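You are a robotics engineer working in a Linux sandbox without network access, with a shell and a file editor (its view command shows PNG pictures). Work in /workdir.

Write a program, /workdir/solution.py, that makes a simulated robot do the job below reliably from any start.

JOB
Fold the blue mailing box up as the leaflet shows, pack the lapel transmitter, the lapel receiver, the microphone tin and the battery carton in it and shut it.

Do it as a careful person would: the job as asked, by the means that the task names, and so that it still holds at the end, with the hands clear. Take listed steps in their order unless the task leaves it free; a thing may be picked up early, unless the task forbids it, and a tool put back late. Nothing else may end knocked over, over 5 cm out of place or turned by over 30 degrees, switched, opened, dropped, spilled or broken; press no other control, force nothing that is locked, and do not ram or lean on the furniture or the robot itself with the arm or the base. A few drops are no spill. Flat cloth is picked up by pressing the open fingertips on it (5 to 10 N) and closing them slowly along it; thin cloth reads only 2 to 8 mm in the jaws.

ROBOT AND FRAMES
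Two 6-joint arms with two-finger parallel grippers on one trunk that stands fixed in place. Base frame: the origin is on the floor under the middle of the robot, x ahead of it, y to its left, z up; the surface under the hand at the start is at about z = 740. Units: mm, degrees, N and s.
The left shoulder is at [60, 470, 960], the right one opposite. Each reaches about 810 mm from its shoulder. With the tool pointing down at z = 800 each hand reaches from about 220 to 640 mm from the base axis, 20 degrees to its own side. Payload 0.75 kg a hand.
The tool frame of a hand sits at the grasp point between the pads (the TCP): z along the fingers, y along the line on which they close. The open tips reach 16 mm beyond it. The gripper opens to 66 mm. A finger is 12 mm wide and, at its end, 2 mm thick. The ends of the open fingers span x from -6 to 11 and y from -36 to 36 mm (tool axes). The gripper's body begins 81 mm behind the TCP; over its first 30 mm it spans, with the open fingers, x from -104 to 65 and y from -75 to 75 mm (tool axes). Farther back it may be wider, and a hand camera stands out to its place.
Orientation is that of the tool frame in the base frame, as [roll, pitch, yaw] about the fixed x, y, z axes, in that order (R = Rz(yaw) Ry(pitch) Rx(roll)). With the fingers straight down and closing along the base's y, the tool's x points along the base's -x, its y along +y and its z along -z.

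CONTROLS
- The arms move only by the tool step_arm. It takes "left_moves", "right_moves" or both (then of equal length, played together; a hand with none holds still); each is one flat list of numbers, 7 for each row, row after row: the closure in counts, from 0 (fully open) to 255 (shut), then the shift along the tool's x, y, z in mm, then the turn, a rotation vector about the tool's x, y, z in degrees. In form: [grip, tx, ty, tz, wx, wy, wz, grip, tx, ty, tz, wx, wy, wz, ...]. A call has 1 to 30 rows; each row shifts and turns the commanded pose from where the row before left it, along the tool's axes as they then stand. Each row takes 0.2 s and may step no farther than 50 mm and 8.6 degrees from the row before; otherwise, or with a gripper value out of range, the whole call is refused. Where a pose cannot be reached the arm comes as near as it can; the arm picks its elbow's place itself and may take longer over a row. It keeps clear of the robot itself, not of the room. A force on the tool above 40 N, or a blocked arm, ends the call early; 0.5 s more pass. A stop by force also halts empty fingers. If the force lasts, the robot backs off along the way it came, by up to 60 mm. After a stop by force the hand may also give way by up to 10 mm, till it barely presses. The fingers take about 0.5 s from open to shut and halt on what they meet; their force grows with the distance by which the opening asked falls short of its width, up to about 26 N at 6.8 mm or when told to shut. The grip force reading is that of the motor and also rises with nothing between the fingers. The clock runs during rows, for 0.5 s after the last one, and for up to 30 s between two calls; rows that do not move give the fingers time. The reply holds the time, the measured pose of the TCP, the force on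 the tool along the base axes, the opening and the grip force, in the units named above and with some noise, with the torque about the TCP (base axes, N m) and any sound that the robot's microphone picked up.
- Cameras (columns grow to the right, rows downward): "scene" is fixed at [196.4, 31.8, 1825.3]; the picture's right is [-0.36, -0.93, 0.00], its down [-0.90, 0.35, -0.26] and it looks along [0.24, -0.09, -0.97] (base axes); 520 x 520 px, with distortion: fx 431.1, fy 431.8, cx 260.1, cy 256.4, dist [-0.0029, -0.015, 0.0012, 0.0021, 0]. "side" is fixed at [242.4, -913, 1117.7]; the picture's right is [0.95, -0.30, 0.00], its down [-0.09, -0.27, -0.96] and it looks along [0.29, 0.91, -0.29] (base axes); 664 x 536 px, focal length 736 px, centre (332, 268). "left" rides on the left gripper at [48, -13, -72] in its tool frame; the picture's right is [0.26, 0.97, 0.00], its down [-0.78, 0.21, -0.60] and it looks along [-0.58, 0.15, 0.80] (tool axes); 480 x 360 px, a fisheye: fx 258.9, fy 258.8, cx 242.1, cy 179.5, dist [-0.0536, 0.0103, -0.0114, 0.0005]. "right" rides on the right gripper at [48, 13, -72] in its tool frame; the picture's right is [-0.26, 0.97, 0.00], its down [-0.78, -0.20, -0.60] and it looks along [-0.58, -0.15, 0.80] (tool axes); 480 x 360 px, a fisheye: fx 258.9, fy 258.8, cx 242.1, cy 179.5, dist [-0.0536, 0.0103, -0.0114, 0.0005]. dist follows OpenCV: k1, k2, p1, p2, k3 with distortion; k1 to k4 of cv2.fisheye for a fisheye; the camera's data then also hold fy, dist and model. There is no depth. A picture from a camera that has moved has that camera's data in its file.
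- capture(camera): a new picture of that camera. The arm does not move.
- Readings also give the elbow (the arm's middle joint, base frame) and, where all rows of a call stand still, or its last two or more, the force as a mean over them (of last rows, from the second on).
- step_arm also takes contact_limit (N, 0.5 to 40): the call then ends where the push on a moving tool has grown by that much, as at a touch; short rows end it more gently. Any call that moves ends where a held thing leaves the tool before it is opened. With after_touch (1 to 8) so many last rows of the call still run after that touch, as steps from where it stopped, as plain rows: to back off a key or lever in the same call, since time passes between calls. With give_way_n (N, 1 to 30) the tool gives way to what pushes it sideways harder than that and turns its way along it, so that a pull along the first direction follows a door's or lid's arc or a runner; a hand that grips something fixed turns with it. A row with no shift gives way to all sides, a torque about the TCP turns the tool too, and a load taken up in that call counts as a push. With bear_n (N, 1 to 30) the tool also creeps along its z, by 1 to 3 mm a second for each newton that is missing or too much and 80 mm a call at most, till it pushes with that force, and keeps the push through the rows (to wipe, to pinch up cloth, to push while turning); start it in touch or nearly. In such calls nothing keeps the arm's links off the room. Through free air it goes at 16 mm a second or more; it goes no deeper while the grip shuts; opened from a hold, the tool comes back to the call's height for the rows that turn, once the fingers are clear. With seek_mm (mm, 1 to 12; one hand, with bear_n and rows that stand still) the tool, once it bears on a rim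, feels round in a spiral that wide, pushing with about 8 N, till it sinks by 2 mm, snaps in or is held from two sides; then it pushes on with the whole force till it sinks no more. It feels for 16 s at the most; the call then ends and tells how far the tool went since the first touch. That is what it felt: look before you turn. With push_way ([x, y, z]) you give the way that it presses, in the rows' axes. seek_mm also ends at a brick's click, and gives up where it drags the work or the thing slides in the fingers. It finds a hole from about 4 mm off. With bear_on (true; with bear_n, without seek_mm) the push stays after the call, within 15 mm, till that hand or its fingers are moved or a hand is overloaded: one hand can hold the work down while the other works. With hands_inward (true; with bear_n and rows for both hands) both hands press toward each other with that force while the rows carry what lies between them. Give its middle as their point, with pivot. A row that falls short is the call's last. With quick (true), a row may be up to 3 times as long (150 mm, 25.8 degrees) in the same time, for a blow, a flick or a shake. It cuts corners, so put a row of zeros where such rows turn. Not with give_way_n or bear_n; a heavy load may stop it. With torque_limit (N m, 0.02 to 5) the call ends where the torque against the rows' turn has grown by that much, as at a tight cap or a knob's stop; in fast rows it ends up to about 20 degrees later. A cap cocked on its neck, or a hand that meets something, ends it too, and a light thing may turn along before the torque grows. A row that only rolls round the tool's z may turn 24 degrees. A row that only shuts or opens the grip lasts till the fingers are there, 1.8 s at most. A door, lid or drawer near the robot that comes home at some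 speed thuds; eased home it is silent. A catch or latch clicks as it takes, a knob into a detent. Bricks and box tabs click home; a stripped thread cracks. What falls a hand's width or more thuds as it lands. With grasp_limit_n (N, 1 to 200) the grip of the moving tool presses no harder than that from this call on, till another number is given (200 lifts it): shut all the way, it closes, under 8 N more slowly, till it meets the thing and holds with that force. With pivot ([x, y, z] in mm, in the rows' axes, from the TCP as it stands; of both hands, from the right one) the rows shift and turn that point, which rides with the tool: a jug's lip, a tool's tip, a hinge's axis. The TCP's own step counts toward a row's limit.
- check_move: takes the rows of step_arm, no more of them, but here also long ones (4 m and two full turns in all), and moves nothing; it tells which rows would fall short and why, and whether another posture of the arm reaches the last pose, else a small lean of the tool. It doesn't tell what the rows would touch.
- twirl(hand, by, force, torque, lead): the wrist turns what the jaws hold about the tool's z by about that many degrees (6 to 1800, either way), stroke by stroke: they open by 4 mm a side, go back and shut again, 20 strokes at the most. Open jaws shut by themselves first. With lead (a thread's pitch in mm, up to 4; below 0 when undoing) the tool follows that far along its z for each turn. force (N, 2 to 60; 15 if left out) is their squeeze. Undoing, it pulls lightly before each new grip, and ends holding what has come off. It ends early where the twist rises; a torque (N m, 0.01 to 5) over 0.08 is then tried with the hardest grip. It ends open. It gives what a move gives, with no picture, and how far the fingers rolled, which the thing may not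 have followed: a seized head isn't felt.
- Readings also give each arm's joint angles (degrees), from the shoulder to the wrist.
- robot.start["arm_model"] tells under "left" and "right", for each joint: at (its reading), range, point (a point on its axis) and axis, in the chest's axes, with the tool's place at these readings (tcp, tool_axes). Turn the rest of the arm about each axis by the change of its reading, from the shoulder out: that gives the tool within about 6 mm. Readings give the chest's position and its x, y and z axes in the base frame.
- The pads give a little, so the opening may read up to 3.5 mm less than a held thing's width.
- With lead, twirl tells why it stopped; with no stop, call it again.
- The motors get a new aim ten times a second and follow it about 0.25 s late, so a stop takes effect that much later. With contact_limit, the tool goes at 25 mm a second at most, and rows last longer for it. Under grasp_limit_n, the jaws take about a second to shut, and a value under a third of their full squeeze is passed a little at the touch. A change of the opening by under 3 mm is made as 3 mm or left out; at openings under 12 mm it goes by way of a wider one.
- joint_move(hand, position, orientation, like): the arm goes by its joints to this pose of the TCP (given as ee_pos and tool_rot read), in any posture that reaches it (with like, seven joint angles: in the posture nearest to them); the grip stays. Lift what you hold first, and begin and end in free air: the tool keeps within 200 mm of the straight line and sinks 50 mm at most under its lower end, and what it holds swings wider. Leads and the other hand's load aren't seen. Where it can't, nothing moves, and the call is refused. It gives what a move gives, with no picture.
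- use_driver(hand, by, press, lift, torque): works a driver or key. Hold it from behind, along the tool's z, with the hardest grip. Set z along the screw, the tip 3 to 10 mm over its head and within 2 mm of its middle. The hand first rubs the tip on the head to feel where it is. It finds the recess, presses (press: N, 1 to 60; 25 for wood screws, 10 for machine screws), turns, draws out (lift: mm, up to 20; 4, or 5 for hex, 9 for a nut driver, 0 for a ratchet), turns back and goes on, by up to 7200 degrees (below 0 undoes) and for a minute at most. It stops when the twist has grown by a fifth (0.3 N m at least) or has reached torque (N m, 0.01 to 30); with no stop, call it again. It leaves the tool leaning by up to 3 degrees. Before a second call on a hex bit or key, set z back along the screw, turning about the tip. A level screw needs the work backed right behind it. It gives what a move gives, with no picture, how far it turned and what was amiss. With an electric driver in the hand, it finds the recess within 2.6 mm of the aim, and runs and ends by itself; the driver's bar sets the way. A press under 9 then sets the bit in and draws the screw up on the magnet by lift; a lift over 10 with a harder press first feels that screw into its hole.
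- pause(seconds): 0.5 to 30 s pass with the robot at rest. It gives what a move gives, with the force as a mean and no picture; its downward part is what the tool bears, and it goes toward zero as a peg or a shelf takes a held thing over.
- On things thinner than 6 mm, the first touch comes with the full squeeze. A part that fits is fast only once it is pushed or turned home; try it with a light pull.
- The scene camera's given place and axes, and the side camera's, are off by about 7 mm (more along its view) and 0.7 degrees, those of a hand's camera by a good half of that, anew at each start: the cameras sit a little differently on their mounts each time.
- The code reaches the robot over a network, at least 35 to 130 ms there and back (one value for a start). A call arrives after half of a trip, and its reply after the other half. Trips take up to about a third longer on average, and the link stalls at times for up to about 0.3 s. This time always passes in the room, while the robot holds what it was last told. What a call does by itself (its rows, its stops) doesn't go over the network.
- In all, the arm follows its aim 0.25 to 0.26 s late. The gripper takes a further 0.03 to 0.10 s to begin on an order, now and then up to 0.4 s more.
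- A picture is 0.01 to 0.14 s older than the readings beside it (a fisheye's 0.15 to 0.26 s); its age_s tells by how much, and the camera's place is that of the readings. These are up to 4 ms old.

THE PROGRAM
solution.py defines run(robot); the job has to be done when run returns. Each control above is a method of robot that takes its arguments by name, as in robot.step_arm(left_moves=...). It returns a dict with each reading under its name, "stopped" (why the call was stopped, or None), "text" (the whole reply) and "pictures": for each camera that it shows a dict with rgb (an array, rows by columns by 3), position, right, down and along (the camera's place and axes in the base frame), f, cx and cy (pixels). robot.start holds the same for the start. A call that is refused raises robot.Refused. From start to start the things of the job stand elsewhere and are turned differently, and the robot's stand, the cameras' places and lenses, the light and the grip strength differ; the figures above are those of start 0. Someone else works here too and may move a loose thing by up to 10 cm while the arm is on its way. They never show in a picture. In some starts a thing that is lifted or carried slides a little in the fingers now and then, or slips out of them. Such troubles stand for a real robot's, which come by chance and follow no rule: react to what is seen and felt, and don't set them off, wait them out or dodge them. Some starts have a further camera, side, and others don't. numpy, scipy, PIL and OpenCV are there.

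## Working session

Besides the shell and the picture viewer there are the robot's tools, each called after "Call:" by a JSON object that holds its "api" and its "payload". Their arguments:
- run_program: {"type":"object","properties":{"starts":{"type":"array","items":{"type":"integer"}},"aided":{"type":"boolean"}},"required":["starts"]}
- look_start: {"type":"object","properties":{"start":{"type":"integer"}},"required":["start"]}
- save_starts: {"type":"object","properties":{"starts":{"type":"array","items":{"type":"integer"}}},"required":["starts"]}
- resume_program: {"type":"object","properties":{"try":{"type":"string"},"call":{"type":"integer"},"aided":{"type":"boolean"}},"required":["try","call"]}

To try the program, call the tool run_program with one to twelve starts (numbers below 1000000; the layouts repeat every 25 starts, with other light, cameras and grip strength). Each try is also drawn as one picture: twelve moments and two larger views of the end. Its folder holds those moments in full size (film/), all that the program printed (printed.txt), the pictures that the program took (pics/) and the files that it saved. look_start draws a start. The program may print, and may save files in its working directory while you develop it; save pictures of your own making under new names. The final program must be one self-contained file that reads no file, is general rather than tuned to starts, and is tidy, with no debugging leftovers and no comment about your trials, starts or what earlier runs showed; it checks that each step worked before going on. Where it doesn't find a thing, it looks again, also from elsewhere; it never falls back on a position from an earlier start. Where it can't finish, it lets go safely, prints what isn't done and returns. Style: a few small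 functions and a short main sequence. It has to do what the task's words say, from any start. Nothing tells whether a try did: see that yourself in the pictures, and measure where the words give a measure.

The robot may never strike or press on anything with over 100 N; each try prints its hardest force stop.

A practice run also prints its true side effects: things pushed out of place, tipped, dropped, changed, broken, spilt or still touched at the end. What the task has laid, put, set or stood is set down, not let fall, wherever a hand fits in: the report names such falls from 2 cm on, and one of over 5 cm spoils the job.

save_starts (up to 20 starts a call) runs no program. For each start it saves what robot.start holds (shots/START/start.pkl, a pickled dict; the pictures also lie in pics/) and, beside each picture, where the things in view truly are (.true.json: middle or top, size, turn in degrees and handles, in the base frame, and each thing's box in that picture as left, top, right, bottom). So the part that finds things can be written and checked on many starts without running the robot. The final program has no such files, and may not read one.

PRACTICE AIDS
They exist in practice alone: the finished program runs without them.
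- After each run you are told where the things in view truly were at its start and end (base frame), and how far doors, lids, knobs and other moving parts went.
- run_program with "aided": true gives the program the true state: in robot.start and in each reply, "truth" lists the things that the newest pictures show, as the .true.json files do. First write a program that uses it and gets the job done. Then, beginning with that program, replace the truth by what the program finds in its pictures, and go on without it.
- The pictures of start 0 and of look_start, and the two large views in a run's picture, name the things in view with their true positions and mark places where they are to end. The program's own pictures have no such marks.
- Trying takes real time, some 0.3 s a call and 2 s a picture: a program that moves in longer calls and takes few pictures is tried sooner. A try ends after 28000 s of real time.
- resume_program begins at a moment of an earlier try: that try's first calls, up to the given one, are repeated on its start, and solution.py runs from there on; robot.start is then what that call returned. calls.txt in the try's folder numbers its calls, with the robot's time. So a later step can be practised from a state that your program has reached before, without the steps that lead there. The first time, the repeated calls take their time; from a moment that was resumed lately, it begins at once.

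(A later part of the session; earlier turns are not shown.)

```bash
cd /workdir; cat dev/p1_move.py
```

```text
# ---------------------------------------------------------------- motion

LINK_MASSES = ((1, 0.79, (20, 0, 210)), (2, 0.32, (105, 0, 0)), (3, 0.41, (50, 0, 0)),
               (4, 0.115, (46, 0, 10)), (5, 0.85, (75, 0, 20)))


def joint_axes(hand, frames):
    s = -SIDE[hand]
    return np.array([T[:3, :3] @ a for T, a in zip(
        frames, ((0, 0, s), (0, 1, 0), (0, 1, 0), (s, 0, 0), (0, 1, 0), (s, 0, 0)))])


def weight_torques(hand, q):
    frames = links(hand, q)
    axes, out = joint_axes(hand, frames), np.zeros(6)
    for link, mass, centre in LINK_MASSES:
        arms = (apply(frames[link], centre) - np.array([T[:3, 3] for T in frames[:link + 1]])) / 1000
        out[:link + 1] += np.sum(axes[:link + 1] * np.cross(arms, (0, 0, -9.81 * mass)), axis=1)
    return out


def force_torques(hand, q, force):
    frames = links(hand, q)
    arms = (frames[-1][:3, 3] - np.array([T[:3, 3] for T in frames[:6]])) / 1000
    return np.sum(joint_axes(hand, frames) * np.cross(arms, force), axis=1)


OPEN = 66.0
SAG = np.array([0, 0.155, 0.07, 0.2, 0.22, 0])
GIVE = np.array([0.5, 0.33, 0.25, 0.8, 0.6, 0])
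DRAG = np.array([0.32, 0.16, 0.37, 0.18, 0.09, 0.38])
DRAG_BY_LOAD = np.array([0, 0.067, 0.017, 0.06, 0.03, 0])


class Arm:
    """One arm: its calibration, the pose it was told and the pose that is meant by it."""

    def __init__(self, hand, start):
        self.hand, self.errors = hand, np.zeros(15)
        self.width = OPEN
        self.restart(start)

    def restart(self, reply):
        self.posture = self.strained = self.angles(reply) + self.errors[:6]
        self.way, self.lost = np.zeros(6), True
        self.told = self.order_for(self.pose(reply), np.zeros(3))

    def angles(self, reply):
        return np.delete(reply[self.hand + '_joint angles'], 2)

    def reading(self, reply):
        axes = Rotation.from_euler('xyz', reply[self.hand + '_tool_rot'], degrees=True).as_matrix()
        return frame(reply[self.hand + '_ee_pos'], axes)

    def correction(self, q, errors):
        return frame(errors[6:9]) @ links(self.hand, q + errors[:6])[-1] @ inverse(links(self.hand, q)[-1])

    def pose(self, reply):
        return self.correction(self.angles(reply), self.errors) @ self.reading(reply)

    def camera(self, pic, errors=None):
        e = self.errors if errors is None else errors
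        return self.correction(pic['joints'], e) @ camera_pose(pic) @ twist(e[9:15])

    def joints(self, T, near=None):
        return joints_for(self.hand, frame(-self.errors[6:9]) @ T, near)[0]

    def tool(self, q):
        return frame(self.errors[6:9]) @ links(self.hand, q)[-1]

    def order_for(self, T, push):
        """The pose to tell the arm so that, with its errors, sag and friction, it truly
        gets to T and pushes there with that force."""
        q = self.joints(T, self.posture)
        weight, effort = weight_torques(self.hand, q), force_torques(self.hand, q, push)
        strained = q + GIVE * effort
        self.way = np.clip(self.way + wrap(strained - self.strained) / 0.15, -1, 1)
        self.meant, self.posture, self.strained, self.push = T, q, strained, push
        lead = self.way * (DRAG + DRAG_BY_LOAD * np.abs(weight - effort)) - SAG * weight
        return links(self.hand, strained - self.errors[:6] + lead)[-1]


class Mark:
    """A point of a hand's path: the tool's pose, its push there and the opening (None: as before)."""

    def __init__(self, pose, push=(0, 0, 0), width=None):
        self.pose, self.push, self.width = pose, np.asarray(push, float), width

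    def shifted(self, shift):
        return Mark(frame(shift) @ self.pose, width=self.width)


class Arms:
    """Both arms: turns paths of true poses into rows."""

    def __init__(self, robot):
        self.robot, self.last = robot, robot.start
        self.arm = {h: Arm(h, robot.start) for h in HANDS}

    def pose(self, hand):
        return self.arm[hand].pose(self.last)

    def here(self, hand):
        arm = self.arm[hand]
        return Mark(arm.meant, arm.push, arm.width)

    def force(self, hand):
        return np.array(self.last.get(hand + '_mean force', self.last[hand + '_contact_force']))

    def width(self, hand):
        return self.last[hand + '_width']

    def picture(self, camera):
        pic = self.robot.capture(camera=camera)['pictures'][camera]
        if camera in HANDS:
            pic['joints'] = self.arm[camera].angles(self.last)
        return pic

    def wait(self, seconds):
        self.last = self.robot.pause(seconds=seconds)

    def send(self, orders, **options):
        moves = {}
        for h, steps in orders.items():
            arm, rows = self.arm[h], []
            for T, width in steps:
                rows += [np.clip(255 * (1 - width / OPEN), 0, 255), *untwist(inverse(arm.told) @ T)]
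                arm.told = T
            moves[h + '_moves'] = [float(v) for v in rows]
        self.last = self.robot.step_arm(**moves, **options)
        log_reply(self)
        short = [h for h in orders if self.last['stopped'] or h + ' hand out of reach' in self.last['text']]
        for h in short:
            self.arm[h].restart(self.last)
        return not short

    def find_aim(self, hand):
        """After a move that was cut short, the arm's aim isn't known: this tells it a new one outright."""
        arm = self.arm[hand]
        arm.told, arm.lost = arm.order_for(arm.meant, np.zeros(3)), False
        self.last = self.robot.joint_move(
            hand=hand, position=arm.told[:3, 3].tolist(), like=self.last[hand + '_joint angles'],
            orientation=Rotation.from_matrix(arm.told[:3, :3]).as_euler('xyz', degrees=True).tolist())

    def move(self, paths, step=20.0, turn=6.0, rest=0, **options):
        """Moves the hands through their lists of marks, together."""
        paths = {h: [p] if isinstance(p, Mark) else p for h, p in paths.items()}
        orders = {h: [] for h in paths}
        for i in range(max(len(p) for p in paths.values())):
            legs = {h: (self.here(h), p[min(i, len(p) - 1)]) for h, p in paths.items()}
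            n = max(rows_between(a, b, step, turn) for a, b in legs.values())
            for h, (a, b) in legs.items():
                self.arm[h].width = a.width if b.width is None else b.width
                for t in np.arange(1, n + 1) / n:
                    order = self.arm[h].order_for(blend(a.pose, b.pose, t), a.push + (b.push - a.push) * t)
                    orders[h].append((order, a.width + (self.arm[h].width - a.width) * t))
        orders = self.within_row_limits({h: o + o[-1:] * rest for h, o in orders.items()})
        for first in range(0, len(next(iter(orders.values()))), 30):
            if not self.send({h: o[first:first + 30] for h, o in orders.items()}, **options):
                return False
        return True

    def insist(self, hand, most):
        """Pushes harder, up to a force, where the hand has been held back from its mark."""
        here = self.here(hand)
        push = here.push + 0.55 * (here.pose - self.pose(hand))[:3, 3]
        self.move({hand: Mark(here.pose, push * min(1.0, most / np.linalg.norm(push)))}, rest=2)

    def travel(self, goals, clear=TABLE + 110, **options):
        """A long move by the joints, with the TCP kept above a height on the way."""
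        paths = {}
        for h, goal in goals.items():
            arm = self.arm[h]
            ends = [frame((0, 0, max(0, clear - T[2, 3]))) @ T for T in (arm.meant, goal.pose)]
            a, b = arm.joints(ends[0], arm.posture), arm.joints(ends[1])
            way = [arm.tool(a + (b - a) * t) for t in np.linspace(0, 1, 9)]
            paths[h] = [Mark(frame((0, 0, max(0, clear - T[2, 3]))) @ T, width=goal.width if i else None)
                        for i, T in enumerate(way)] + [goal]
        return self.move(paths, step=40, turn=8, **options)

    def within_row_limits(self, orders):
        out = {h: [(self.arm[h].told, None)] for h in orders}
        for steps in zip(*orders.values()):
            legs = {h: (out[h][-1][0], T, width) for h, (T, width) in zip(orders, steps)}
            n = max(rows_between(Mark(a), Mark(b), 48, 8.3) for a, b, _ in legs.values())
            for h, (a, b, width) in legs.items():
                out[h] += [(blend(a, b, k / n), width) for k in range(1, n + 1)]
        return {h: o[1:] for h, o in out.items()}


def rows_between(a, b, step, turn):
    gap = untwist(inverse(a.pose) @ b.pose)
    return int(max(np.linalg.norm(gap[:3]) / step, np.linalg.norm(gap[3:]) / turn, np.linalg.norm(b.push - a.push) / 6)) + 1
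```

```bash
cd /workdir; cat dev/p4_fold.py; cat dev/x_util.py
```

```text
# ---------------------------------------------------------------- folding

SIGN = {1: '+', -1: '-'}


class Box:
    """The box's frame has x away from the robot and y towards the lid, so it is
    a mirrored frame where the lid lies to the right."""

    def __init__(self, x, y, yaw, mirror):
        self.place, self.mirror, self.folds = np.array([x, y, yaw], float), mirror, {}
        self.lid_hand, self.front_hand = HANDS[::mirror]

    def pose(self, place=None):
        return flat_pose(*(self.place if place is None else place)) @ np.diag([1, self.mirror, 1, 1])

    def mark(self, point, axes, tip, push=(0, 0, 0), width=None):
        """Puts a point of the tool (tip) at a point of the box."""
        B = self.pose()
        R = B[:3, :3] @ axes
        return Mark(frame(apply(B, point) - R @ np.asarray(tip, float), R * (1, self.mirror, 1)), B[:3, :3] @ push, width)


def fingertip(axes, y=0.0):
    """The lowest corner of a fingertip, in the tool's frame."""
    return np.array([3.5 - 4.5 * np.clip(axes[2, 0] / 0.15, -1, 1), y, 15.0])


class Crease:
    """A crease of the flat blank, seen from the place where a finger works on it."""

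    def __init__(self, point, outward, reach):
        self.point, self.out, self.reach = np.r_[point, CARD / 2], np.r_[outward, 0.0], reach

    def ways(self, angle):
        """The directions along the panel and of its folding, at this angle."""
        c, s = cos_sin(angle)
        return c * self.out + s * UP, c * UP - s * self.out

    def at(self, angle, radius, behind=0.0):
        along, onward = self.ways(angle)
        return self.point + radius * along - behind * onward

    def push(self, angle, onward, inward=0.0):
        return np.dot((-inward, onward), self.ways(angle))


def hold_down(arms, box, hand, spot, heading, slope=60, roll=0, force=18):
    axes = tool_axes(heading, slope, roll)
    tip = fingertip(axes)
    arms.travel({hand: box.mark((*spot, 40), axes, tip, width=0)})
    arms.move({hand: [box.mark((*spot, 6), axes, tip), box.mark((*spot, CARD), axes, tip, (0, 0, -force))]}, step=12)


def let_go(arms, hand, height=70):
    here = arms.here(hand)
    arms.move({hand: [here.shifted((0, 0, 0)), here.shifted((0, 0, height))]}, step=15)


def prying_axes(crease, lean, flip):
    """An open hand over a panel's edge, with the outer finger's pad tilted up towards it.
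    The hand leans along the crease by an angle. Gives the axes and that finger's tip."""
    (c, s), (cl, sl) = cos_sin(15), cos_sin(lean)
    along = cl * (-s * crease.out - c * UP) + sl * np.cross(UP, crease.out)
    axes = aim(along, flip * (c * crease.out - s * UP))
    return axes, fingertip(axes, flip * OPEN / 2)


def pry(arms, box, hand, holder, crease, axes, tip, force=17, angle=26):
    """Presses a fingertip against a flat panel's edge and lifts it by friction till the crease gives.
    If the edge slips off, the finger springs inwards."""
    out, edge = crease.out, crease.at(0, crease.reach, CARD / 2)
    held, against = arms.here(holder), box.pose()[:3, :3] @ out * force * 0.6
    arms.travel({hand: box.mark(edge + 9 * out + 25 * UP, axes, tip, width=OPEN)})
    arms.move({hand: [box.mark(edge + 9 * out + 3 * UP, axes, tip), box.mark(edge + 8 * out, axes, tip, -3 * UP)]}, step=8)
    arms.move({hand: box.mark(edge, axes, tip, -force * out - 3 * UP), holder: Mark(held.pose, held.push + against)}, step=3, rest=1)
    log_state(arms, box, 'at edge', hand, tip)
    arms.move({hand: [box.mark(crease.at(a, crease.reach, 1), axes, tip, -force * out + crease.push(a, 2.0 * (a < 16)))
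                      for a in np.linspace(2, angle, 9)]}, step=3)
    log_state(arms, box, 'pried', hand, tip)
    arms.move({hand: box.mark(edge + 8 * out + 6 * UP, axes, tip), holder: held}, step=5)
    log_state(arms, box, 'released', hand, tip)


def fold_over(arms, box, hand, holder, crease, axes, tip, angle, seconds=6.0):
    """Gets a finger under a panel that stands off the table, overbends it, and eases it back."""
    r, held = crease.reach - 12, arms.here(holder)

    def at(a, radius, behind=2.0, push=(0, 0, 0)):
        width = np.interp(a, (75, 140), (OPEN, 30))
        return box.mark(crease.at(a, radius, behind), axes, tip * (1, width / OPEN, 1), push, width)
    way = [at(0, crease.reach + 4, 0), at(0, crease.reach - 3, 0, -2 * crease.out)]
    way += [at(a, r + 7 * (a < 50), 2 + 12 * max(0, 1 - a / 75), crease.push(a, 3.5 + a / 75, 2 * (a < 60))) for a in np.linspace(28, angle, 10)]
    arms.move({hand: way, holder: [Mark(held.pose, held.push - 0.7 * m.push * (1, 1, 0)) for m in way]}, step=6)
    if seconds:
        for _ in range(3):
            arms.insist(hand, 14)
        arms.wait(seconds)
    log_state(arms, box, 'folded', hand, tip * (1, 30 / OPEN, 1))
    arms.move({hand: [at(a, r) for a in np.linspace(angle - 10, 0.43 * angle, 5)], holder: held}, step=8)
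    let_go(arms, hand, 60)


def park(arms, *hands):
    arms.travel({h: PARKED[h] for h in hands})
    for h in hands:
        if arms.arm[h].lost:
            arms.find_aim(h)
            arms.move({h: PARKED[h]})


def slide(arms, box, holder, goal):
    """Slides the box to a place under the hand that holds it down."""
    held, start = arms.here(holder), arms.pose(holder)
    shift = np.r_[goal - box.place[:2], 0.0]
    moved, push = frame(shift) @ held.pose, -8 * UP + 4 * unit(shift)
    arms.move({holder: [Mark(held.pose, push), Mark(moved, push)]}, step=10, rest=1)
    shift = (arms.pose(holder) - start)[:3, 3] * (1, 1, 0)
    arms.move({holder: Mark(frame(shift) @ held.pose, held.push)})
    box.place[:2] += shift[:2]


def raise_side(arms, box, s):
    hand, holder = box.front_hand, box.lid_hand
    y, lean, heading = (-35, 35, -65) if s > 0 else (25, -10, -85)
    crease = Crease((s * HALF_W, y), (s, 0), 53)
    axes, tip = prying_axes(crease, lean, 1)
    hold_down(arms, box, holder, (-35 * s, y), heading, 52)
    if s < 0:
        slide(arms, box, holder, (428, box.place[1]))
    locate(arms, box)
    pry(arms, box, hand, holder, crease, axes, tip)
    locate(arms, box)
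    fold_over(arms, box, hand, holder, crease, axes, tip, 157)
    park(arms, hand)
    let_go(arms, holder)
    box.folds.update({'side' + SIGN[s]: 92, 'front ear' + SIGN[s]: -30, 'back ear' + SIGN[s]: -30})
    log_state(arms, box, 'side', hand, tip)


def turn_ear(arms, box, hand, s, e, angle):
    """Sweeps an ear round with the shut fingers and overbends it. Pushed low down, the side stays upright."""
    def at(a, push=0.0, lift=0.0):
        c, n = cos_sin(a)
        axes = tool_axes(-e * (90 - np.interp(a, (30, 150), (10 if s > 0 else -5, 33 * s))), 50)
        along, onward = np.array([-s * n, e * c, 0]), np.array([-s * c, -e * n, 0])
        hinge = (s * 103, e * 78.5, np.interp(a, (20, 70), (9, 5)) + lift)
        return box.mark(hinge + 46 * along - 3 * onward, axes, fingertip(axes), push * (onward - UP * (a > 60)), 0)
    arms.travel({hand: at(-62, lift=20)})
    arms.move({hand: [at(-62)] + [at(a, 1.5) for a in np.linspace(-45, angle, 14)]}, step=8)
    arms.wait(3)
    log_state(arms, box, 'ear', hand, fingertip(tool_axes(0, 50)))
    arms.move({hand: [at(a, lift=2) for a in np.linspace(angle - 15, 65, 6)] + [at(60, lift=75)]}, step=12)
    box.folds[('front', 'back')[e > 0] + ' ear' + SIGN[s]] = 90


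def turn_ears(arms, box, e):
    hand, holder = (box.lid_hand, box.front_hand)[::e]
    hold_down(arms, box, holder, (0, -50 * e), 75 * e, 55, force=14)
    if e > 0:
        slide(arms, box, holder, (405, -30 * box.mirror))
    locate(arms, box)
    for s in (1, -1):
        turn_ear(arms, box, hand, s, e, 140)
    park(arms, hand)
    let_go(arms, holder)
    park(arms, holder)
    log_state(arms, box, 'ears', hand, np.zeros(3))


def roll_front(arms, box):
    """Raises the front wall with the upper fingertip, rolls the inner wall over the ears
    and pinches the two together, so that the tabs go home."""
    hand, holder = box.front_hand, box.lid_hand
    crease = Crease((0, -HALF_D), (0, -1), 111.1)
    axes, tip = prying_axes(crease, 0, FRONT_FLIP)
    hold_down(arms, box, holder, (0, 45), -75, 52)
    locate(arms, box)
    pry(arms, box, hand, holder, crease, axes, tip, force=11, angle=36)
    fold_over(arms, box, hand, holder, crease, axes, tip, 80, seconds=0)
    log_state(arms, box, 'front up', hand, tip)
    locate(arms, box)

    def at(point, slope, width, push=(0, 0, 0), opening=None):
        c, s = cos_sin(slope)
        axes = aim((0, c, -s), FRONT_FLIP * np.array([0, -s, -c]))
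        return box.mark(point, axes, (3.5, -FRONT_FLIP * width / 2, 15), push, width if opening is None else opening)

    def rolled(b):
        (c, s), (ch, sh) = cos_sin(b), cos_sin(b / 2)
        normal = np.array([0, -c, s])
        point = np.array([0, -HALF_D + 6.8 * sh + 38 * s, 54.5 + 6.8 * ch + 38 * c]) + 1.3 * normal
        slope = np.interp(b, (0, 90, 165), (60, 68, 90))
        width = 50 if b < 90 else (point[1] + HALF_D + 1.3) / cos_sin(slope)[1]
        push = -6 * normal + (0, np.interp(b, (90, 180), (0, 9)), -np.interp(b, (120, 180), (0, 6)))
        return at(point, slope, width, push)
    arms.move({hand: [at(crease.at(70, 190), 60, 20), at(crease.at(25, 150), 55, 0), at(crease.at(25, 105), 55, 0)]}, step=20)
    arms.move({hand: [at(crease.at(a, 97, 3), 55 + a / 18, np.interp(a, (45, 80), (0, 50)), crease.push(a, 2.5)) for a in np.linspace(35, 88, 7)]}, step=8)
    log_state(arms, box, 'upright', hand, (3.5, -FRONT_FLIP * 25, 15))
    for group in ((0, 15, 30, 45), (60, 75, 90), (105, 120, 135), (150, 160, 170), (180,)):
        arms.move({hand: [rolled(b) for b in group]}, step=5)
        log_state(arms, box, 'rolled', hand, (3.5, -FRONT_FLIP * arms.arm[hand].width / 2, 15), ('scene', 'side'))
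    pinch = arms.here(hand)
    arms.move({hand: Mark(pinch.pose, pinch.push, 0)}, rest=4)
    log_state(arms, box, 'pinched', hand, (3.5, 0, 15), ('scene', 'side'))
    arms.move({hand: [Mark(pinch.pose, width=0), Mark(pinch.pose, width=30)]}, rest=2)
    let_go(arms, hand)
    park(arms, hand)
    let_go(arms, holder)
    park(arms, holder)
    log_state(arms, box, 'front', hand, tip, ('scene', 'side'))


FRONT_FLIP = -1


def drag(arms, box, goal):
    """Slides the blank to a place with the shut fingers of both hands pressed on it."""
    spots = {box.lid_hand: (0, 210, CARD), box.front_hand: (0, -70, CARD)}
    axes = {}
    for h, spot in spots.items():
        way = apply(box.pose((box.place + goal) / 2), spot)[:2] - (60, 470 * SIDE[h])
        far = max(np.linalg.norm(apply(box.pose(p), spot)[:2] - (60, 470 * SIDE[h])) for p in (box.place, goal))
        axes[h] = tool_axes(np.degrees(np.arctan2(way[1], way[0])) - 15 * SIDE[h], np.interp(far, (560, 720), (75, 45)))

    def marks(place, height=0.0, push=(0, 0, 0)):
        return {h: Mark(frame(apply(box.pose(place), spots[h]) + height * UP - axes[h] @ fingertip(axes[h]), axes[h]), push, 0)
                for h in spots}
    arms.travel(marks(box.place, 35))
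    steps = [marks(box.place, 4), marks(box.place, 0, (0, 0, -8))]
    steps += [marks(box.place + (goal - box.place) * t, 0, (0, 0, -8)) for t in np.linspace(0.125, 1, 8)]
    arms.move({h: [m[h] for m in steps] for h in spots}, step=10, rest=1)
    arms.move({h: [arms.here(h).shifted((0, 0, 0)), arms.here(h).shifted((0, 0, 60))] for h in spots}, step=15)
    box.place = np.array(goal, float)
    park(arms, *HANDS)


def work_place(box):
    return np.array([390.0, -80.0 * box.mirror, 0.0])

import pickle, os
np.set_printoptions(precision=1,suppress=True,linewidth=200)
SHORT={'left':'L','right':'R','front':'F','back':'B','wall':'w','lid wing':'wing','inner':'in','lid flap':'flap',' ':''}
def truth(r):
    return {t['name'].replace('blue mailing box','box').replace('box ',''):t for t in r.get('truth',[])}
def short(k):
    for a,b in SHORT.items(): k=k.replace(a,b)
    return k
def angles(r):
    t=truth(r); b=t.get('box',{})
    return '%s %s%s '%(b.get('centre',[0])[:2],b.get('yaw'),' tilt %s'%b['tilt'] if b.get('tilt') else '')+' '.join('%s=%d'%(short(k),round(v['now'])) for k,v in sorted(t.items()) if 'now' in v and abs(v['now'])>1.5)
LOG=open('log.txt','a')
def log(*a):
    print(*[round(v,2) if isinstance(v,float) else v for v in a],file=LOG,flush=True)
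CAMS=['scene']
def snap(A,tag,cams=None):
    t={}
    for c in cams or CAMS:
        try: r=A.robot.capture(camera=c)
        except A.robot.Refused: continue
        t.update({x['name']:x for x in r.get('truth',[])})
        cv2.imwrite('s_%03d_%s_%s.png'%(len([f for f in os.listdir('.') if f.startswith('s_')]),tag.replace(' ','_'),c),r['pictures'][c]['rgb'][...,::-1])
    return {'truth':list(t.values())}
def log_state(A,box,tag,h,tip,cams=None):
    p=apply(inverse(box.pose())@A.pose(h),np.asarray(tip)*(1,box.mirror,1)); m=apply(inverse(box.pose())@A.arm[h].meant,np.asarray(tip)*(1,box.mirror,1))
    log('#',tag,'tip',p,'err',p-m,'w',A.width(h),'|',angles(snap(A,tag,cams)))
def true_place(r):
    t=truth(r); b=t['box']; ys=[]
    for k,v in t.items():
        if k in('front wall','back wall') and 'axis' in v:
            a=np.degrees(np.arctan2(v['axis'][1],v['axis'][0])); ys.append(b['yaw']+(a-b['yaw']+90)%180-90)
    yaw=wrap(np.mean(ys+[b['yaw']])); m=1 if abs(yaw)<90 else -1
    return b['centre'][0],b['centre'][1],yaw if m>0 else wrap(yaw+180),m
def locate(A,box):
    box.place=np.array(true_place(snap(A,'locate',('scene','side')))[:3])
BASE=[0]
def save(A,name,**kw):
    pickle.dump(({h:a.__dict__ for h,a in A.arm.items()},{k:(v.__dict__ if isinstance(v,Box) else v) for k,v in kw.items()},BASE[0]+A.robot._n-1),open(name+'.pkl','wb')); log('saved',name,'resume at',BASE[0]+A.robot._n-1)
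def restore(robot,path):
    A=Arms.__new__(Arms); A.robot,A.last=robot,robot.start; A.arm={}
    d,kw,BASE[0]=pickle.load(open('/workdir/runs/'+path+'.pkl','rb'))
    for h in HANDS: A.arm[h]=Arm.__new__(Arm); A.arm[h].lost=False; A.arm[h].__dict__.update(d[h])
    if 'left_ee_pos' not in A.last: A.last=robot.pause(seconds=0.5)
    box=Box.__new__(Box); box.__dict__.update(kw.pop('box'))
    return A,box,kw

STD=('stops so far','stopped','text','clock','chest position','chest axes','truth','pictures')
def log_reply(A):
    r=A.last; odd={k:v for k,v in r.items() if k not in STD and not k.startswith(('left_','right_')) and 'joints allow' not in k}
    if odd or r['stopped']: log('!! call',BASE[0]+A.robot._n-1,str(odd)[:130])
```

```bash
cd /workdir; cat dev/p2_see.py dev/p3_calib.py; cat dev/e1.py; echo ------; cat dev/e2.py; echo -----; cat dev/e3.py; echo ----; cat dev/t_check.py; cat dev/c1.py; cat dev/mk.sh
```

```text
# ---------------------------------------------------------------- seeing the box

def blueness(rgb):
    """Above 0 on the blue card, below 0 on wood."""
    v = rgb.astype(np.float32)
    return (v[..., 2] - v[..., 0]) / (v[..., 2] + v[..., 0] + 20)


def sample(image, pixels):
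    px = np.asarray(pixels, np.float32)
    flat = px.reshape(-1, px.shape[-2], 2)
    out = cv2.remap(image, flat[..., 0], flat[..., 1], cv2.INTER_LINEAR, borderMode=cv2.BORDER_CONSTANT)
    return out.reshape(px.shape[:-1] + image.shape[2:])


def outline_samples(spacing=7.0):
    """Points along the panels' borders: panel, place on the blank, and direction of the border."""
    names, points, along = [], [], []
    for name, (_, _, _, outline) in PANELS.items():
        corners = np.array(outline, float)
        for a, b in zip(corners, np.roll(corners, -1, axis=0)):
            n = max(1, int(np.linalg.norm(b - a) / spacing))
            for k in range(n):
                names.append(name)
                points.append(a + (b - a) * (k + 0.5) / n)
                along.append(unit(b - a))
    return np.array(names), np.array(points), np.array(along)


EDGE_PANEL, EDGE_POINT, EDGE_ALONG = outline_samples()


def edge_points(folds):
    """The borders' points on the card's two faces, and points a little further along, in the box's frame."""
    frames = panel_frames(folds)
    T = np.array([frames[n] for n in EDGE_PANEL])
    middle = np.einsum('nij,nj->ni', T[:, :3, :2], EDGE_POINT) + T[:, :3, 3] + T[:, :3, 2] * CARD / 2
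    return middle, np.einsum('nij,nj->ni', T[:, :3, :2], EDGE_ALONG), T[:, :3, 2] * CARD / 2


def silhouette(pic, camera, folds, scale=2):
    """The box's mask in a picture, with the camera given in the box's frame."""
    h, w = pic['rgb'].shape[:2]
    mask = np.zeros((h * scale, w * scale), np.uint8)
    middle, _, half = edge_points(folds)
    for name, T in panel_frames(folds).items():
        corners = np.array(PANELS[name][3], float)
        border = np.concatenate([np.linspace(a, b, 10, endpoint=False) for a, b in zip(corners, np.roll(corners, -1, 0))])
        for z in (0, CARD):
            px = project(pic, camera, apply(T, np.c_[border, np.full(len(border), z)]))
            cv2.fillPoly(mask, [np.round(np.clip((px + 0.5) * scale - 0.5, -5000, 5000) * 8).astype(np.int32)], 1, shift=3)
    return cv2.resize(mask.astype(np.float32), (w, h), interpolation=cv2.INTER_AREA)


def match_edges(pic, camera, folds, reach):
    """For the points of the box's silhouette: where card turns to wood near them.
    Gives their numbers, the face they lie on, the picture's normals and the pixels found."""
    middle, along, half = edge_points(folds)
    px = project(pic, camera, middle)
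    tangent = project(pic, camera, middle + along) - px
    normal = np.c_[tangent[:, 1], -tangent[:, 0]] / (np.linalg.norm(tangent, axis=1, keepdims=True) + 1e-9)
    face = np.sum((project(pic, camera, middle + half) - px) * normal, axis=1)
    mask = silhouette(pic, camera, folds)
    probe = (np.abs(face)[:, None] + np.array([2.0, 4.0, 7.0]))[..., None] * normal[:, None]
    ahead, behind = sample(mask, px[:, None] + probe), sample(mask, px[:, None] - probe)
    out = np.where(ahead.max(1) < 0.3, 1, 0) - np.where(behind.max(1) < 0.3, 1, 0)
    normal = normal * out[:, None]
    start = px + np.abs(face)[:, None] * normal
    steps = np.arange(-reach - 4, reach + 4.01, 0.5)
    rgb = sample(pic['rgb'].astype(np.float32), start[:, None] + steps[None, :, None] * normal[:, None])
    blue, light = blueness(rgb), rgb.max(axis=2)
    card, wood = (blue > 0.1) & (light > 30), (blue < -0.04) & (light > 70)
    edge = card[:, :-14] & card[:, 2:-12] & wood[:, 12:-2] & wood[:, 14:]
    red = rgb[..., 0]
    rise = np.where(edge, red[:, 9:-5] - red[:, 5:-9], 0) * np.exp(-0.5 * (steps[7:-7] / (0.8 * reach + 1))**2)
    best = rise.argmax(axis=1)
    good = np.flatnonzero((out != 0) & (rise.max(axis=1) > 8) & (apply(inverse(camera), middle)[:, 2] > 25))
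    window = red[good[:, None], best[good, None] + np.arange(15)]
    low, high = window[:, :3].mean(1, keepdims=True), window[:, -3:].mean(1, keepdims=True)
    share = np.clip((window - low) / np.maximum(high - low, 1), 0, 1)
    offset = steps[best[good] + 14] + 0.25 - 0.5 * share.sum(axis=1)
    return good, np.sign(face * out)[good], normal[good], start[good] + offset[:, None] * normal[good]


def edge_errors(pic, camera, folds, match):
    good, face, normal, found = match
    middle, _, half = edge_points(folds)
    return np.sum((project(pic, camera, middle[good] + face[:, None] * half[good]) - found) * normal, axis=1)


# ---------------------------------------------------------------- calibration

ERROR_SIZES = np.r_[0.4, 0.5, 0.6, 1.0, 2.5, 3.5, 6, 6, 4, 3, 3, 4, 0.4, 0.4, 0.4]


def calibrate(arm, pics, box):
    """Fits the arm's joint offsets, base place and camera mount to its pictures of the flat blank."""
    x = arm.errors / ERROR_SIZES
    for reach in (40, 25, 12, 6, 3):
        cameras = [inverse(box) @ arm.camera(p, x * ERROR_SIZES) for p in pics]
        matches = [match_edges(p, c, {}, reach) for p, c in zip(pics, cameras)]
        middle, _, half = edge_points({})
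        points = [apply(box, middle[m[0]] + m[1][:, None] * half[m[0]]) for m in matches]

        def errors(x):
            return np.concatenate([np.sum((project(p, arm.camera(p, x * ERROR_SIZES), P) - m[3]) * m[2], axis=1)
                                   for p, P, m in zip(pics, points, matches)] + [x * 0.7])
        fit = least_squares(errors, x, loss='soft_l1' if reach > 10 else 'cauchy', f_scale=max(0.7, reach / 8), max_nfev=8)
        x = fit.x
    arm.errors = x * ERROR_SIZES
    return np.median(np.abs(fit.fun)), len(fit.fun)


def survey(arms, box):
    for h in HANDS:
        s, pics = SIDE[h], []
        shoulder = np.array([60, 470 * s])
        centre = apply(box, (0, 60, 0))[:2]
        heading = np.degrees(np.arctan2(*(centre - shoulder)[::-1]))
        for back, height, turn, slope, roll in ((40, 200, 0, 55, 0), (60, 120, -25 * s, 50, -60 * s), (40, 130, 0, 80, -90 * s),
                                                (0, 100, 0, 50, 0), (40, 130, 0, 75, 90 * s), (20, 150, 25 * s, 50, 60 * s)):
            axes = tool_axes(heading + turn, slope, roll)
            T = frame(np.r_[centre - back * unit(np.r_[axes[:2, 2]]), TABLE + height], axes)
            while joints_for(h, T)[1] < 15:
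                T[:2, 3] -= 10 * unit(centre - shoulder)
            arms.travel({h: Mark(T)}, clear=TABLE + 80, rest=2)
            pics.append(arms.picture(h))
        arms.travel({h: PARKED[h]})
        log('calib', h, calibrate(arms.arm[h], pics, box), arms.arm[h].errors)
        arm = arms.arm[h]
        arm.meant, arm.posture = arms.pose(h), arm.joints(arms.pose(h))
        arm.strained = arm.posture


PARKED = {h: Mark(frame((270, 440 * SIDE[h], 930), tool_axes(0, 90))) for h in HANDS}
def run(robot):
    A=Arms(robot); park(A,*HANDS)
    box=Box(*true_place(snap(A,'start',('scene',))))
    survey(A,box.pose()); save(A,'calibrated',box=box)
    drag(A,box,work_place(box)); log_state(A,box,'dragged','left',np.zeros(3)); locate(A,box); save(A,'dragged',box=box)
    raise_side(A,box,1); save(A,'far',box=box)
    raise_side(A,box,-1); park(A,*HANDS); save(A,'near',box=box)
    turn_ears(A,box,-1); turn_ears(A,box,1); save(A,'ears',box=box)
------
def run(robot):
    A,box,_=restore(robot,'035_start10/pinched')
    hand, holder = box.front_hand, box.lid_hand
    def st(tag,cams=('scene',)):
        log_state(A, box, tag, hand, (3.5, -FRONT_FLIP * A.width(hand) / 2, 15), cams); log('     F',A.force(hand),A.last['right_grip_force'])
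    B=box.pose(); P=A.pose(hand); held=A.here(holder); W=lambda v:B[:3,:3]@np.array(v,float)
    pivot=apply(B,(0,-81.5,1.3))
    A.move({hand: Mark(P, W((0,0,2)), 0)}, rest=2); st('neutral')
    A.move({hand: Mark(turn_about(pivot,B[:3,0],4)@P, W((0,0,2)), 0)}, rest=2); st('lean4')
    A.move({hand: Mark(turn_about(pivot,B[:3,0],8)@P, W((0,0,2)), 0)}, rest=2); st('lean8')
    A.move({hand: Mark(turn_about(pivot,B[:3,0],8)@P, W((0,-10,2)), 0),holder:Mark(held.pose,held.push+W((0,7,0)))}, rest=2); st('pull')
    P=frame(W((0,-4,0)))@P
    A.move({hand: Mark(P, W((0,0,0)), 0),holder:held}, rest=2); st('upright')
    A.move({hand: Mark(P, W((0,0,-10)), 0)}, rest=3); st('pressed',('scene','right'))
    A.move({hand: Mark(P, (0,0,0), 0)}, rest=1)
    A.move({hand: Mark(P, (0,0,0), 30)}, rest=3); st('open')
    let_go(A,hand); st('up',('scene','right'))
    save(A,'pinched',box=box)
-----
exec(open('/workdir/dev/e2.py').read().split('def run')[0])
def run(robot):
    A,box,_=restore(robot,'026_start10/far')
    crease=Crease((-HALF_W,25),(-1,0),53)
    hold_down(A,box,'left',(35,25),-85,52); slide(A,box,'left',(35,0))
    axes,tip=axes_for(crease,22,-10); out, edge = crease.out, crease.at(0, crease.reach, CARD / 2)
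    locate(A,box)
    log(A.last.keys()); log(A.last['text'][:900])
    A.travel({'right': box.mark(edge + 9 * out + 25 * UP, axes, tip, width=OPEN)},clear=TABLE+20); log(A.last['text'][:600]); log_state(A,box,'a','right',tip)
    A.move({'right': [box.mark(edge + 9 * out + 3 * UP, axes, tip), box.mark(edge + 8 * out, axes, tip, -3 * UP)]}, step=8,rest=2); log(A.last['text'][:600]); log_state(A,box,'a','right',tip)
    log(A.last.keys())
    A.move({'right': box.mark(edge - 30 * out + 45 * UP, axes, tip)}, step=8,rest=2); log(A.last['text'][:300]); log_state(A,box,'a','right',tip)
----
# offline check of paths: reach, joint ranges, clearances
import sys,glob,os,pickle
os.chdir('/tmp'); src=''.join(open(f).read() for f in sorted(glob.glob('/workdir/dev/p[0-9]*.py'))+['/workdir/dev/x_util.py']); exec(src)
from scipy.spatial import cKDTree
REC=[]
class Fake(Arms):
    def __init__(s):
        st=pickle.load(open('/workdir/shots/10/start.pkl','rb')); s.last=st; s.arm={h:Arm(h,st) for h in HANDS}
        for h in HANDS:
            def spy(T,push,a=s.arm[h],f=s.arm[h].order_for):
                o=f(T,push); REC.append((a.hand,T,a.posture,a.width)); return o
            s.arm[h].order_for=spy
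    def send(s,orders,**o):
        for h in orders: s.arm[h].told=orders[h][-1][0]
        per={h:[r for r in REC if r[0]==h] for h in HANDS}; REC.clear()
        n=max(len(p) for p in per.values())
        for i in range(n):
            STEPS.append({h:(per[h][min(i,len(per[h])-1)][1:] if per[h] else (s.arm[h].meant,s.arm[h].posture,s.arm[h].width)) for h in HANDS})
        return True
    def find_aim(s,h): s.arm[h].lost=False
    def wait(s,t): pass
    def width(s,h): return s.arm[h].width
    def pose(s,h): return s.arm[h].meant
STEPS=[]
def locate(*a,**k): return True
def log_state(A,box,tag,*a,**k):
    if tag in TAGS: report(tag,box)
TAGS=[]
def panel_cloud(box):
    P=[]
    for n,T in panel_frames(box.folds).items():
        c=np.array(PANELS[n][3],np.float32); g=np.stack(np.meshgrid(np.arange(c[:,0].min(),c[:,0].max()+1,4),np.arange(c[:,1].min(),c[:,1].max()+1,4)),-1).reshape(-1,2)
        g=g[[cv2.pointPolygonTest(c,(float(x),float(y)),False)>=0 for x,y in g]]; P.append(apply(box.pose()@T,np.c_[g,np.full(len(g),1.3)]))
    return np.concatenate(P)
def report(tag,box=None):
    out=tag+': rows %d'%len(STEPS); hh=(1e9,0); cloud=cKDTree(panel_cloud(box)) if box else None
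    for i,S in enumerate(STEPS):
        P={h:apply(S[h][0],hand_points(S[h][2])) for h in HANDS}; Bl={h:arm_balls(h,S[h][1]) for h in HANDS}
        d=min(cKDTree(P['left']).query(P['right'])[0].min(),cKDTree(P['left']).query(Bl['right'])[0].min()-35,cKDTree(P['right']).query(Bl['left'])[0].min()-35)
        hh=min(hh,(round(d),i))
    out+=' hands %s'%(hh,)
    for h in HANDS:
        Q=np.array([S[h][1] for S in STEPS]); sp=min(joints_for(h,S[h][0])[1] for S in STEPS)
        Bd=np.array([apply(S[h][0],BODY) for S in STEPS]); p=Bd.reshape(-1,3)
        plate=np.hypot(np.maximum(p[:,0]-178,0),np.maximum(p[:,2]-833,0)).min(); leaf=((610-p[:,0])*0.8+(p[:,2]-740)*0.6)[np.abs(p[:,1])<380].min() if (np.abs(p[:,1])<380).any() else 999
        out+='\n   %-5s spare %3d q2max %3d q4 %4d..%4d q5 %4d..%4d q6 %4d..%4d jump %3d | body z %3d plate %3d leaflet %3d'%(h,sp,Q[:,1].max(),Q[:,3].min(),Q[:,3].max(),Q[:,4].min(),Q[:,4].max(),Q[:,5].min(),Q[:,5].max(),np.abs(np.diff(Q,axis=0)).max() if len(Q)>1 else 0,p[:,2].min()-740,plate,leaf)
        if cloud: out+=' card %3d'%cloud.query(p)[0].min()
    print(out); STEPS.clear()
A=Fake(); A.move(PARKED); STEPS.clear()
box=Box(388,-31,0.8,1)
exec(open(sys.argv[1] if os.path.isabs(sys.argv[1]) else '/workdir/'+sys.argv[1]).read())
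TAGS+=['side','ear']
box=Box(428,-80,0,1); box.folds.update({'side+':90,'side-':90})
turn_ears(A,box,-1)
turn_ears(A,box,1)
#!/bin/bash
cd /workdir; cat dev/p[0-9]*.py dev/x_util.py "$@" > solution.py; python3 -m py_compile solution.py
```

```bash
cd /workdir; ls runs | tail -15; sed -n '/^def roll_front/,/^FRONT_FLIP/p' runs/035_start10/solution.py; sed -n '/^def run/,$p' runs/035_start10/solution.py; cat runs/035_start10/log.txt; echo; cat runs/038_start10/log.txt; ls start0 start0/pics
```

```text
024_start10
025_start10
026_start10
027_start10
028_start10
029_start10
030_start10
031_start10
032_start10
033_start10
034_start10
035_start10
036_start10
037_start10
038_start10
def roll_front(arms, box):
    """Raises the front wall with the upper fingertip, rolls the inner wall over the ears
    and pinches the two together, so that the tabs go home."""
    hand, holder = box.front_hand, box.lid_hand
    crease = Crease((0, -HALF_D), (0, -1), 111.1)
    axes, tip = prying_axes(crease, 0, FRONT_FLIP)
    hold_down(arms, box, holder, (0, 45), -75, 52)
    locate(arms, box)
    pry(arms, box, hand, holder, crease, axes, tip, force=11, angle=36)
    fold_over(arms, box, hand, holder, crease, axes, tip, 80, seconds=0)
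    log_state(arms, box, 'front up', hand, tip)
    locate(arms, box)

    def at(point, slope, width, push=(0, 0, 0), opening=None):
        c, s = cos_sin(slope)
        axes = aim((0, c, -s), FRONT_FLIP * np.array([0, -s, -c]))
        return box.mark(point, axes, (3.5, -FRONT_FLIP * width / 2, 15), push, width if opening is None else opening)

    def rolled(b):
        (c, s), (ch, sh) = cos_sin(b), cos_sin(b / 2)
        normal = np.array([0, -c, s])
        point = np.array([0, -HALF_D + 6.8 * sh + 38 * s, 54.5 + 6.8 * ch + 38 * c]) + 1.3 * normal
        slope = np.interp(b, (0, 90, 165), (60, 68, 90))
        width = 50 if b < 90 else (point[1] + HALF_D + 1.3) / cos_sin(slope)[1]
        push = -6 * normal + (0, np.interp(b, (90, 180), (0, 9)), -np.interp(b, (120, 180), (0, 6)))
        return at(point, slope, width, push)
    arms.move({hand: [at(crease.at(70, 190), 60, 20), at(crease.at(25, 150), 55, 0), at(crease.at(25, 105), 55, 0)]}, step=20)
    arms.move({hand: [at(crease.at(a, 97, 3), 55 + a / 18, np.interp(a, (45, 80), (0, 50)), crease.push(a, 2.5)) for a in np.linspace(35, 88, 7)]}, step=8)
    log_state(arms, box, 'upright', hand, (3.5, -FRONT_FLIP * 25, 15))
    for group in ((0, 15, 30, 45), (60, 75, 90), (105, 120, 135), (150, 160, 170), (180,)):
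        arms.move({hand: [rolled(b) for b in group]}, step=5)
        log_state(arms, box, 'rolled', hand, (3.5, -FRONT_FLIP * arms.arm[hand].width / 2, 15), ('scene', 'side'))
    pinch = arms.here(hand)
    arms.move({hand: Mark(pinch.pose, pinch.push, 0)}, rest=4)
    log_state(arms, box, 'pinched', hand, (3.5, 0, 15), ('scene', 'side'))
    arms.move({hand: [Mark(pinch.pose, width=0), Mark(pinch.pose, width=30)]}, rest=2)
    let_go(arms, hand)
    park(arms, hand)
    let_go(arms, holder)
    park(arms, holder)
    log_state(arms, box, 'front', hand, tip, ('scene', 'side'))


FRONT_FLIP = -1
def run(robot):
    A,box,_=restore(robot,'031_start10/ears')
    hand, holder = box.front_hand, box.lid_hand
    crease = Crease((0, -HALF_D), (0, -1), 111.1)
    axes, tip = prying_axes(crease, 0, FRONT_FLIP)
    hold_down(A, box, holder, (0, 45), -75, 52); locate(A, box)
    pry(A, box, hand, holder, crease, axes, tip, force=11, angle=36)
    fold_over(A, box, hand, holder, crease, axes, tip, 80, seconds=0); locate(A, box)
    A.move({hand: [fat(box,crease.at(70, 190), 60, 20), fat(box,crease.at(25, 150), 55, 0), fat(box,crease.at(25, 105), 55, 0)]}, step=20)
    A.move({hand: [fat(box,crease.at(a, 97, 3), 55 + a / 18, np.interp(a, (45, 80), (0, 50)), crease.push(a, 2.5)) for a in np.linspace(35, 88, 7)]}, step=8)
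    save(A,'upright',box=box)
    for group in ((0, 15, 30, 45,60, 75, 90), (105, 120, 135), (150,), (160,),(170,), (180,)):
        A.move({hand: [rolled(box,b,47,0) for b in group]}, step=5,rest=1)
        log_state(A, box, 'rolled %d'%group[-1], hand, (3.5, -FRONT_FLIP * A.width(hand) / 2, 15), ('scene', 'left')); log('F',A.force(hand),A.last['right_grip_force'])
    pinch = A.here(hand)
    A.move({hand: Mark(pinch.pose, pinch.push, 0)}, rest=4)
    log_state(A, box, 'pinched', hand, (3.5, -FRONT_FLIP * A.width(hand) / 2, 15), ('scene', 'left','right')); log('F',A.force(hand),A.last['right_grip_force'])
    save(A,'pinched',box=box)
def fat(box,point, slope, width, push=(0, 0, 0), opening=None):
    c, s = cos_sin(slope)
    axes = aim((0, c, -s), FRONT_FLIP * np.array([0, -s, -c]))
    return box.mark(point, axes, (3.5, -FRONT_FLIP * width / 2, 15), push, width if opening is None else opening)
def rolled(box,b,r,down):
    (c, s), (ch, sh) = cos_sin(b), cos_sin(min(b-13,95))
    normal = np.array([0, -c, s]); r=np.interp(b,(0,90),(38,r))
    point = np.array([0, -HALF_D + 6.8 * sh + r * s, 54.5 + 6.8 * ch + r * c]) + 1.3 * normal
    slope = np.interp(b, (0, 90, 165), (60, 68, 90))
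    width = np.interp(b,(45,90),(50,59)) if b < 90 else (point[1] + HALF_D + 1.3) / cos_sin(slope)[1]
    push = -5 * normal + (0, np.interp(b, (90, 180), (0, 5)), -np.interp(b, (120, 180), (0, down)))
    return fat(box,point, slope, width, push)
# at edge tip [   1.4 -192.     2. ] err [1.4 0.6 2. ] w 65.9 | [431.0, -85.0] -2.0 LBear=90 LFear=90 Lside=86 RBear=-17 RFear=88 Rside=83
# pried tip [   2.3 -163.7   70.7] err [2.3 8.2 4.9] w 65.9 | [432.0, -86.0] -2.0 Fw=29 inw=12 LBear=90 LFear=90 Lside=86 RBear=-17 RFear=88 Rside=83 wtop=13
# released tip [   0.7 -200.1    6.4] err [0.7 0.5 0.4] w 65.9 | [432.0, -86.0] -2.0 Fw=11 LBear=90 LFear=90 Lside=86 RBear=-17 RFear=88 Rside=83
# folded tip [ -0.2 -82.7 104.3] err [-0.2  2.   1.5] w 63.4 | [432.0, -86.0] -2.0 Fw=75 inw=6 LBear=90 LFear=90 Lside=86 RBear=-17 RFear=88 Rside=83 wtop=7
saved upright resume at 143
# rolled 90 tip [  2.1 -31.2  55.8] err [ 2.1 -3.3 -1.6] w 59.2 | [432.0, -86.0] -2.0 Fw=91 inw=34 LBear=90 LFear=102 Lside=86 RBear=-17 RFear=98 Rside=85 wtop=60
F [-5.7 -6.6  7.8] 0.0
# rolled 135 tip [  0.8 -41.3  21.7] err [ 0.8 -0.8  0.1] w 42.9 | [432.0, -86.0] -2.0 Fw=88 inw=58 LBear=90 LFear=90 Lside=88 RBear=-17 RFear=90 Rside=88 wtop=82
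F [-4.6 -3.4  4.3] 0.6
# rolled 150 tip [  0.8 -49.3  15.3] err [0.8 0.7 1.5] w 33.0 | [432.0, -86.0] -2.0 Fw=88 inw=63 LBear=90 LFear=90 Lside=89 RBear=-17 RFear=90 Rside=89 wtop=88
F [-5.1 -4.6  4.3] 1.6
# rolled 160 tip [  0.9 -57.6  12.5] err [0.9 0.4 2.3] w 24.2 | [432.0, -86.0] -2.0 Fw=89 inw=70 LBear=90 LFear=90 Lside=89 RBear=-17 RFear=90 Rside=89 wtop=92
F [-6.7 -6.2  6.4] 2.8
# rolled 170 tip [  1.  -59.2  12.1] err [1.  3.7 4.2] w 22.2 | [432.0, -86.0] -2.0 Fw=89 inw=74 LBear=90 LFear=90 Lside=89 RBear=-17 RFear=90 Rside=89 wtop=89
F [-6.7 -7.1  6.4] 21.5
# rolled 180 tip [  1.2 -63.5  12.4] err [1.2 5.7 5.5] w 17.9 | [432.0, -86.0] -2.0 Fw=89 inw=90 LBear=90 LFear=90 Lside=89 RBear=-17 RFear=90 Rside=89 wtop=78
F [ 4.2  5.2 -2.2] 18.0
# pinched tip [  1.2 -64.4  12.4] err [1.2 5.2 5.5] w 17.0 | [432.0, -86.0] -2.0 Fw=89 inw=93 LBear=90 LFear=90 Lside=89 RBear=-17 RFear=90 Rside=89 wtop=77
F [ 4.6  5.5 -1.9] 15.9
saved pinched resume at 165

# neutral tip [  1.4 -65.2  12.5] err [ 0.3 -0.3  0.1] w 16.2 | [432.0, -86.0] -2.0 Fw=89 inw=96 LBear=90 LFear=90 Lside=89 RBear=-17 RFear=90 Rside=89 wtop=75
     F [ 5.5  3.7 -8.1] 14.2
# lean4 tip [  1.5 -72.1  13.4] err [ 0.3 -2.9  0.2] w 9.0 | [433.0, -86.0] -2.0 Fw=90 inw=110 LBear=90 LFear=90 Lside=89 RBear=-17 RFear=90 Rside=89 wtop=70
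     F [ 7.3  6.  -6.8] 16.4
# lean8 tip [  1.3 -71.1  14.2] err [ 0.2 -1.7  0.1] w 10.4 | [433.0, -86.0] -2.0 Fw=90 inw=110 LBear=90 LFear=90 Lside=89 RBear=-17 RFear=90 Rside=89 wtop=70
     F [ 9.6  7.9 -7. ] 19.6
# pull tip [  1.2 -71.3  14.1] err [ 0.1 -2.  -0. ] w 10.6 | [433.0, -86.0] -2.0 Fw=90 inw=109 LBear=90 LFear=90 Lside=89 RBear=-17 RFear=90 Rside=89 wtop=70
     F [2.  9.2 2.6] 19.9
# upright tip [  1.5 -72.9  13. ] err [ 0.3 -0.2  0.7] w 8.6 | [433.0, -86.0] -2.0 Fw=90 inw=103 LBear=90 LFear=90 Lside=89 RBear=-17 RFear=90 Rside=89 wtop=78
     F [-6.9 -6.8  2.6] 15.3
# pressed tip [  1.6 -72.9  12.8] err [ 0.4 -0.2  0.5] w 8.6 | [433.0, -86.0] -2.0 Fw=90 inw=102 LBear=90 LFear=90 Lside=89 RBear=-17 RFear=90 Rside=89 wtop=78
     F [ 3.   1.6 14.5] 15.8
# open tip [  3.6 -59.7  15.2] err [2.5 2.5 2.8] w 29.6 | [433.0, -86.0] -2.0 Fw=90 inw=101 LBear=90 LFear=90 Lside=89 RBear=-17 RFear=90 Rside=89 wtop=78
     F [ 5.5  4.3 -4.6] 0.1
# up tip [  1.7 -61.1  81.4] err [ 0.6  1.  -1. ] w 29.6 | [433.0, -86.0] -2.0 Fw=90 inw=101 LBear=90 LFear=90 Lside=89 RBear=-17 RFear=90 Rside=89 wtop=78
     F [ 0.7 -0.5 -4.6] 0.1
saved pinched resume at 184
start0:
pics

start0/pics:
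000_left.json
000_left.png
000_right.json
000_right.png
000_scene.json
000_scene.png
000_side.json
000_side.png
```

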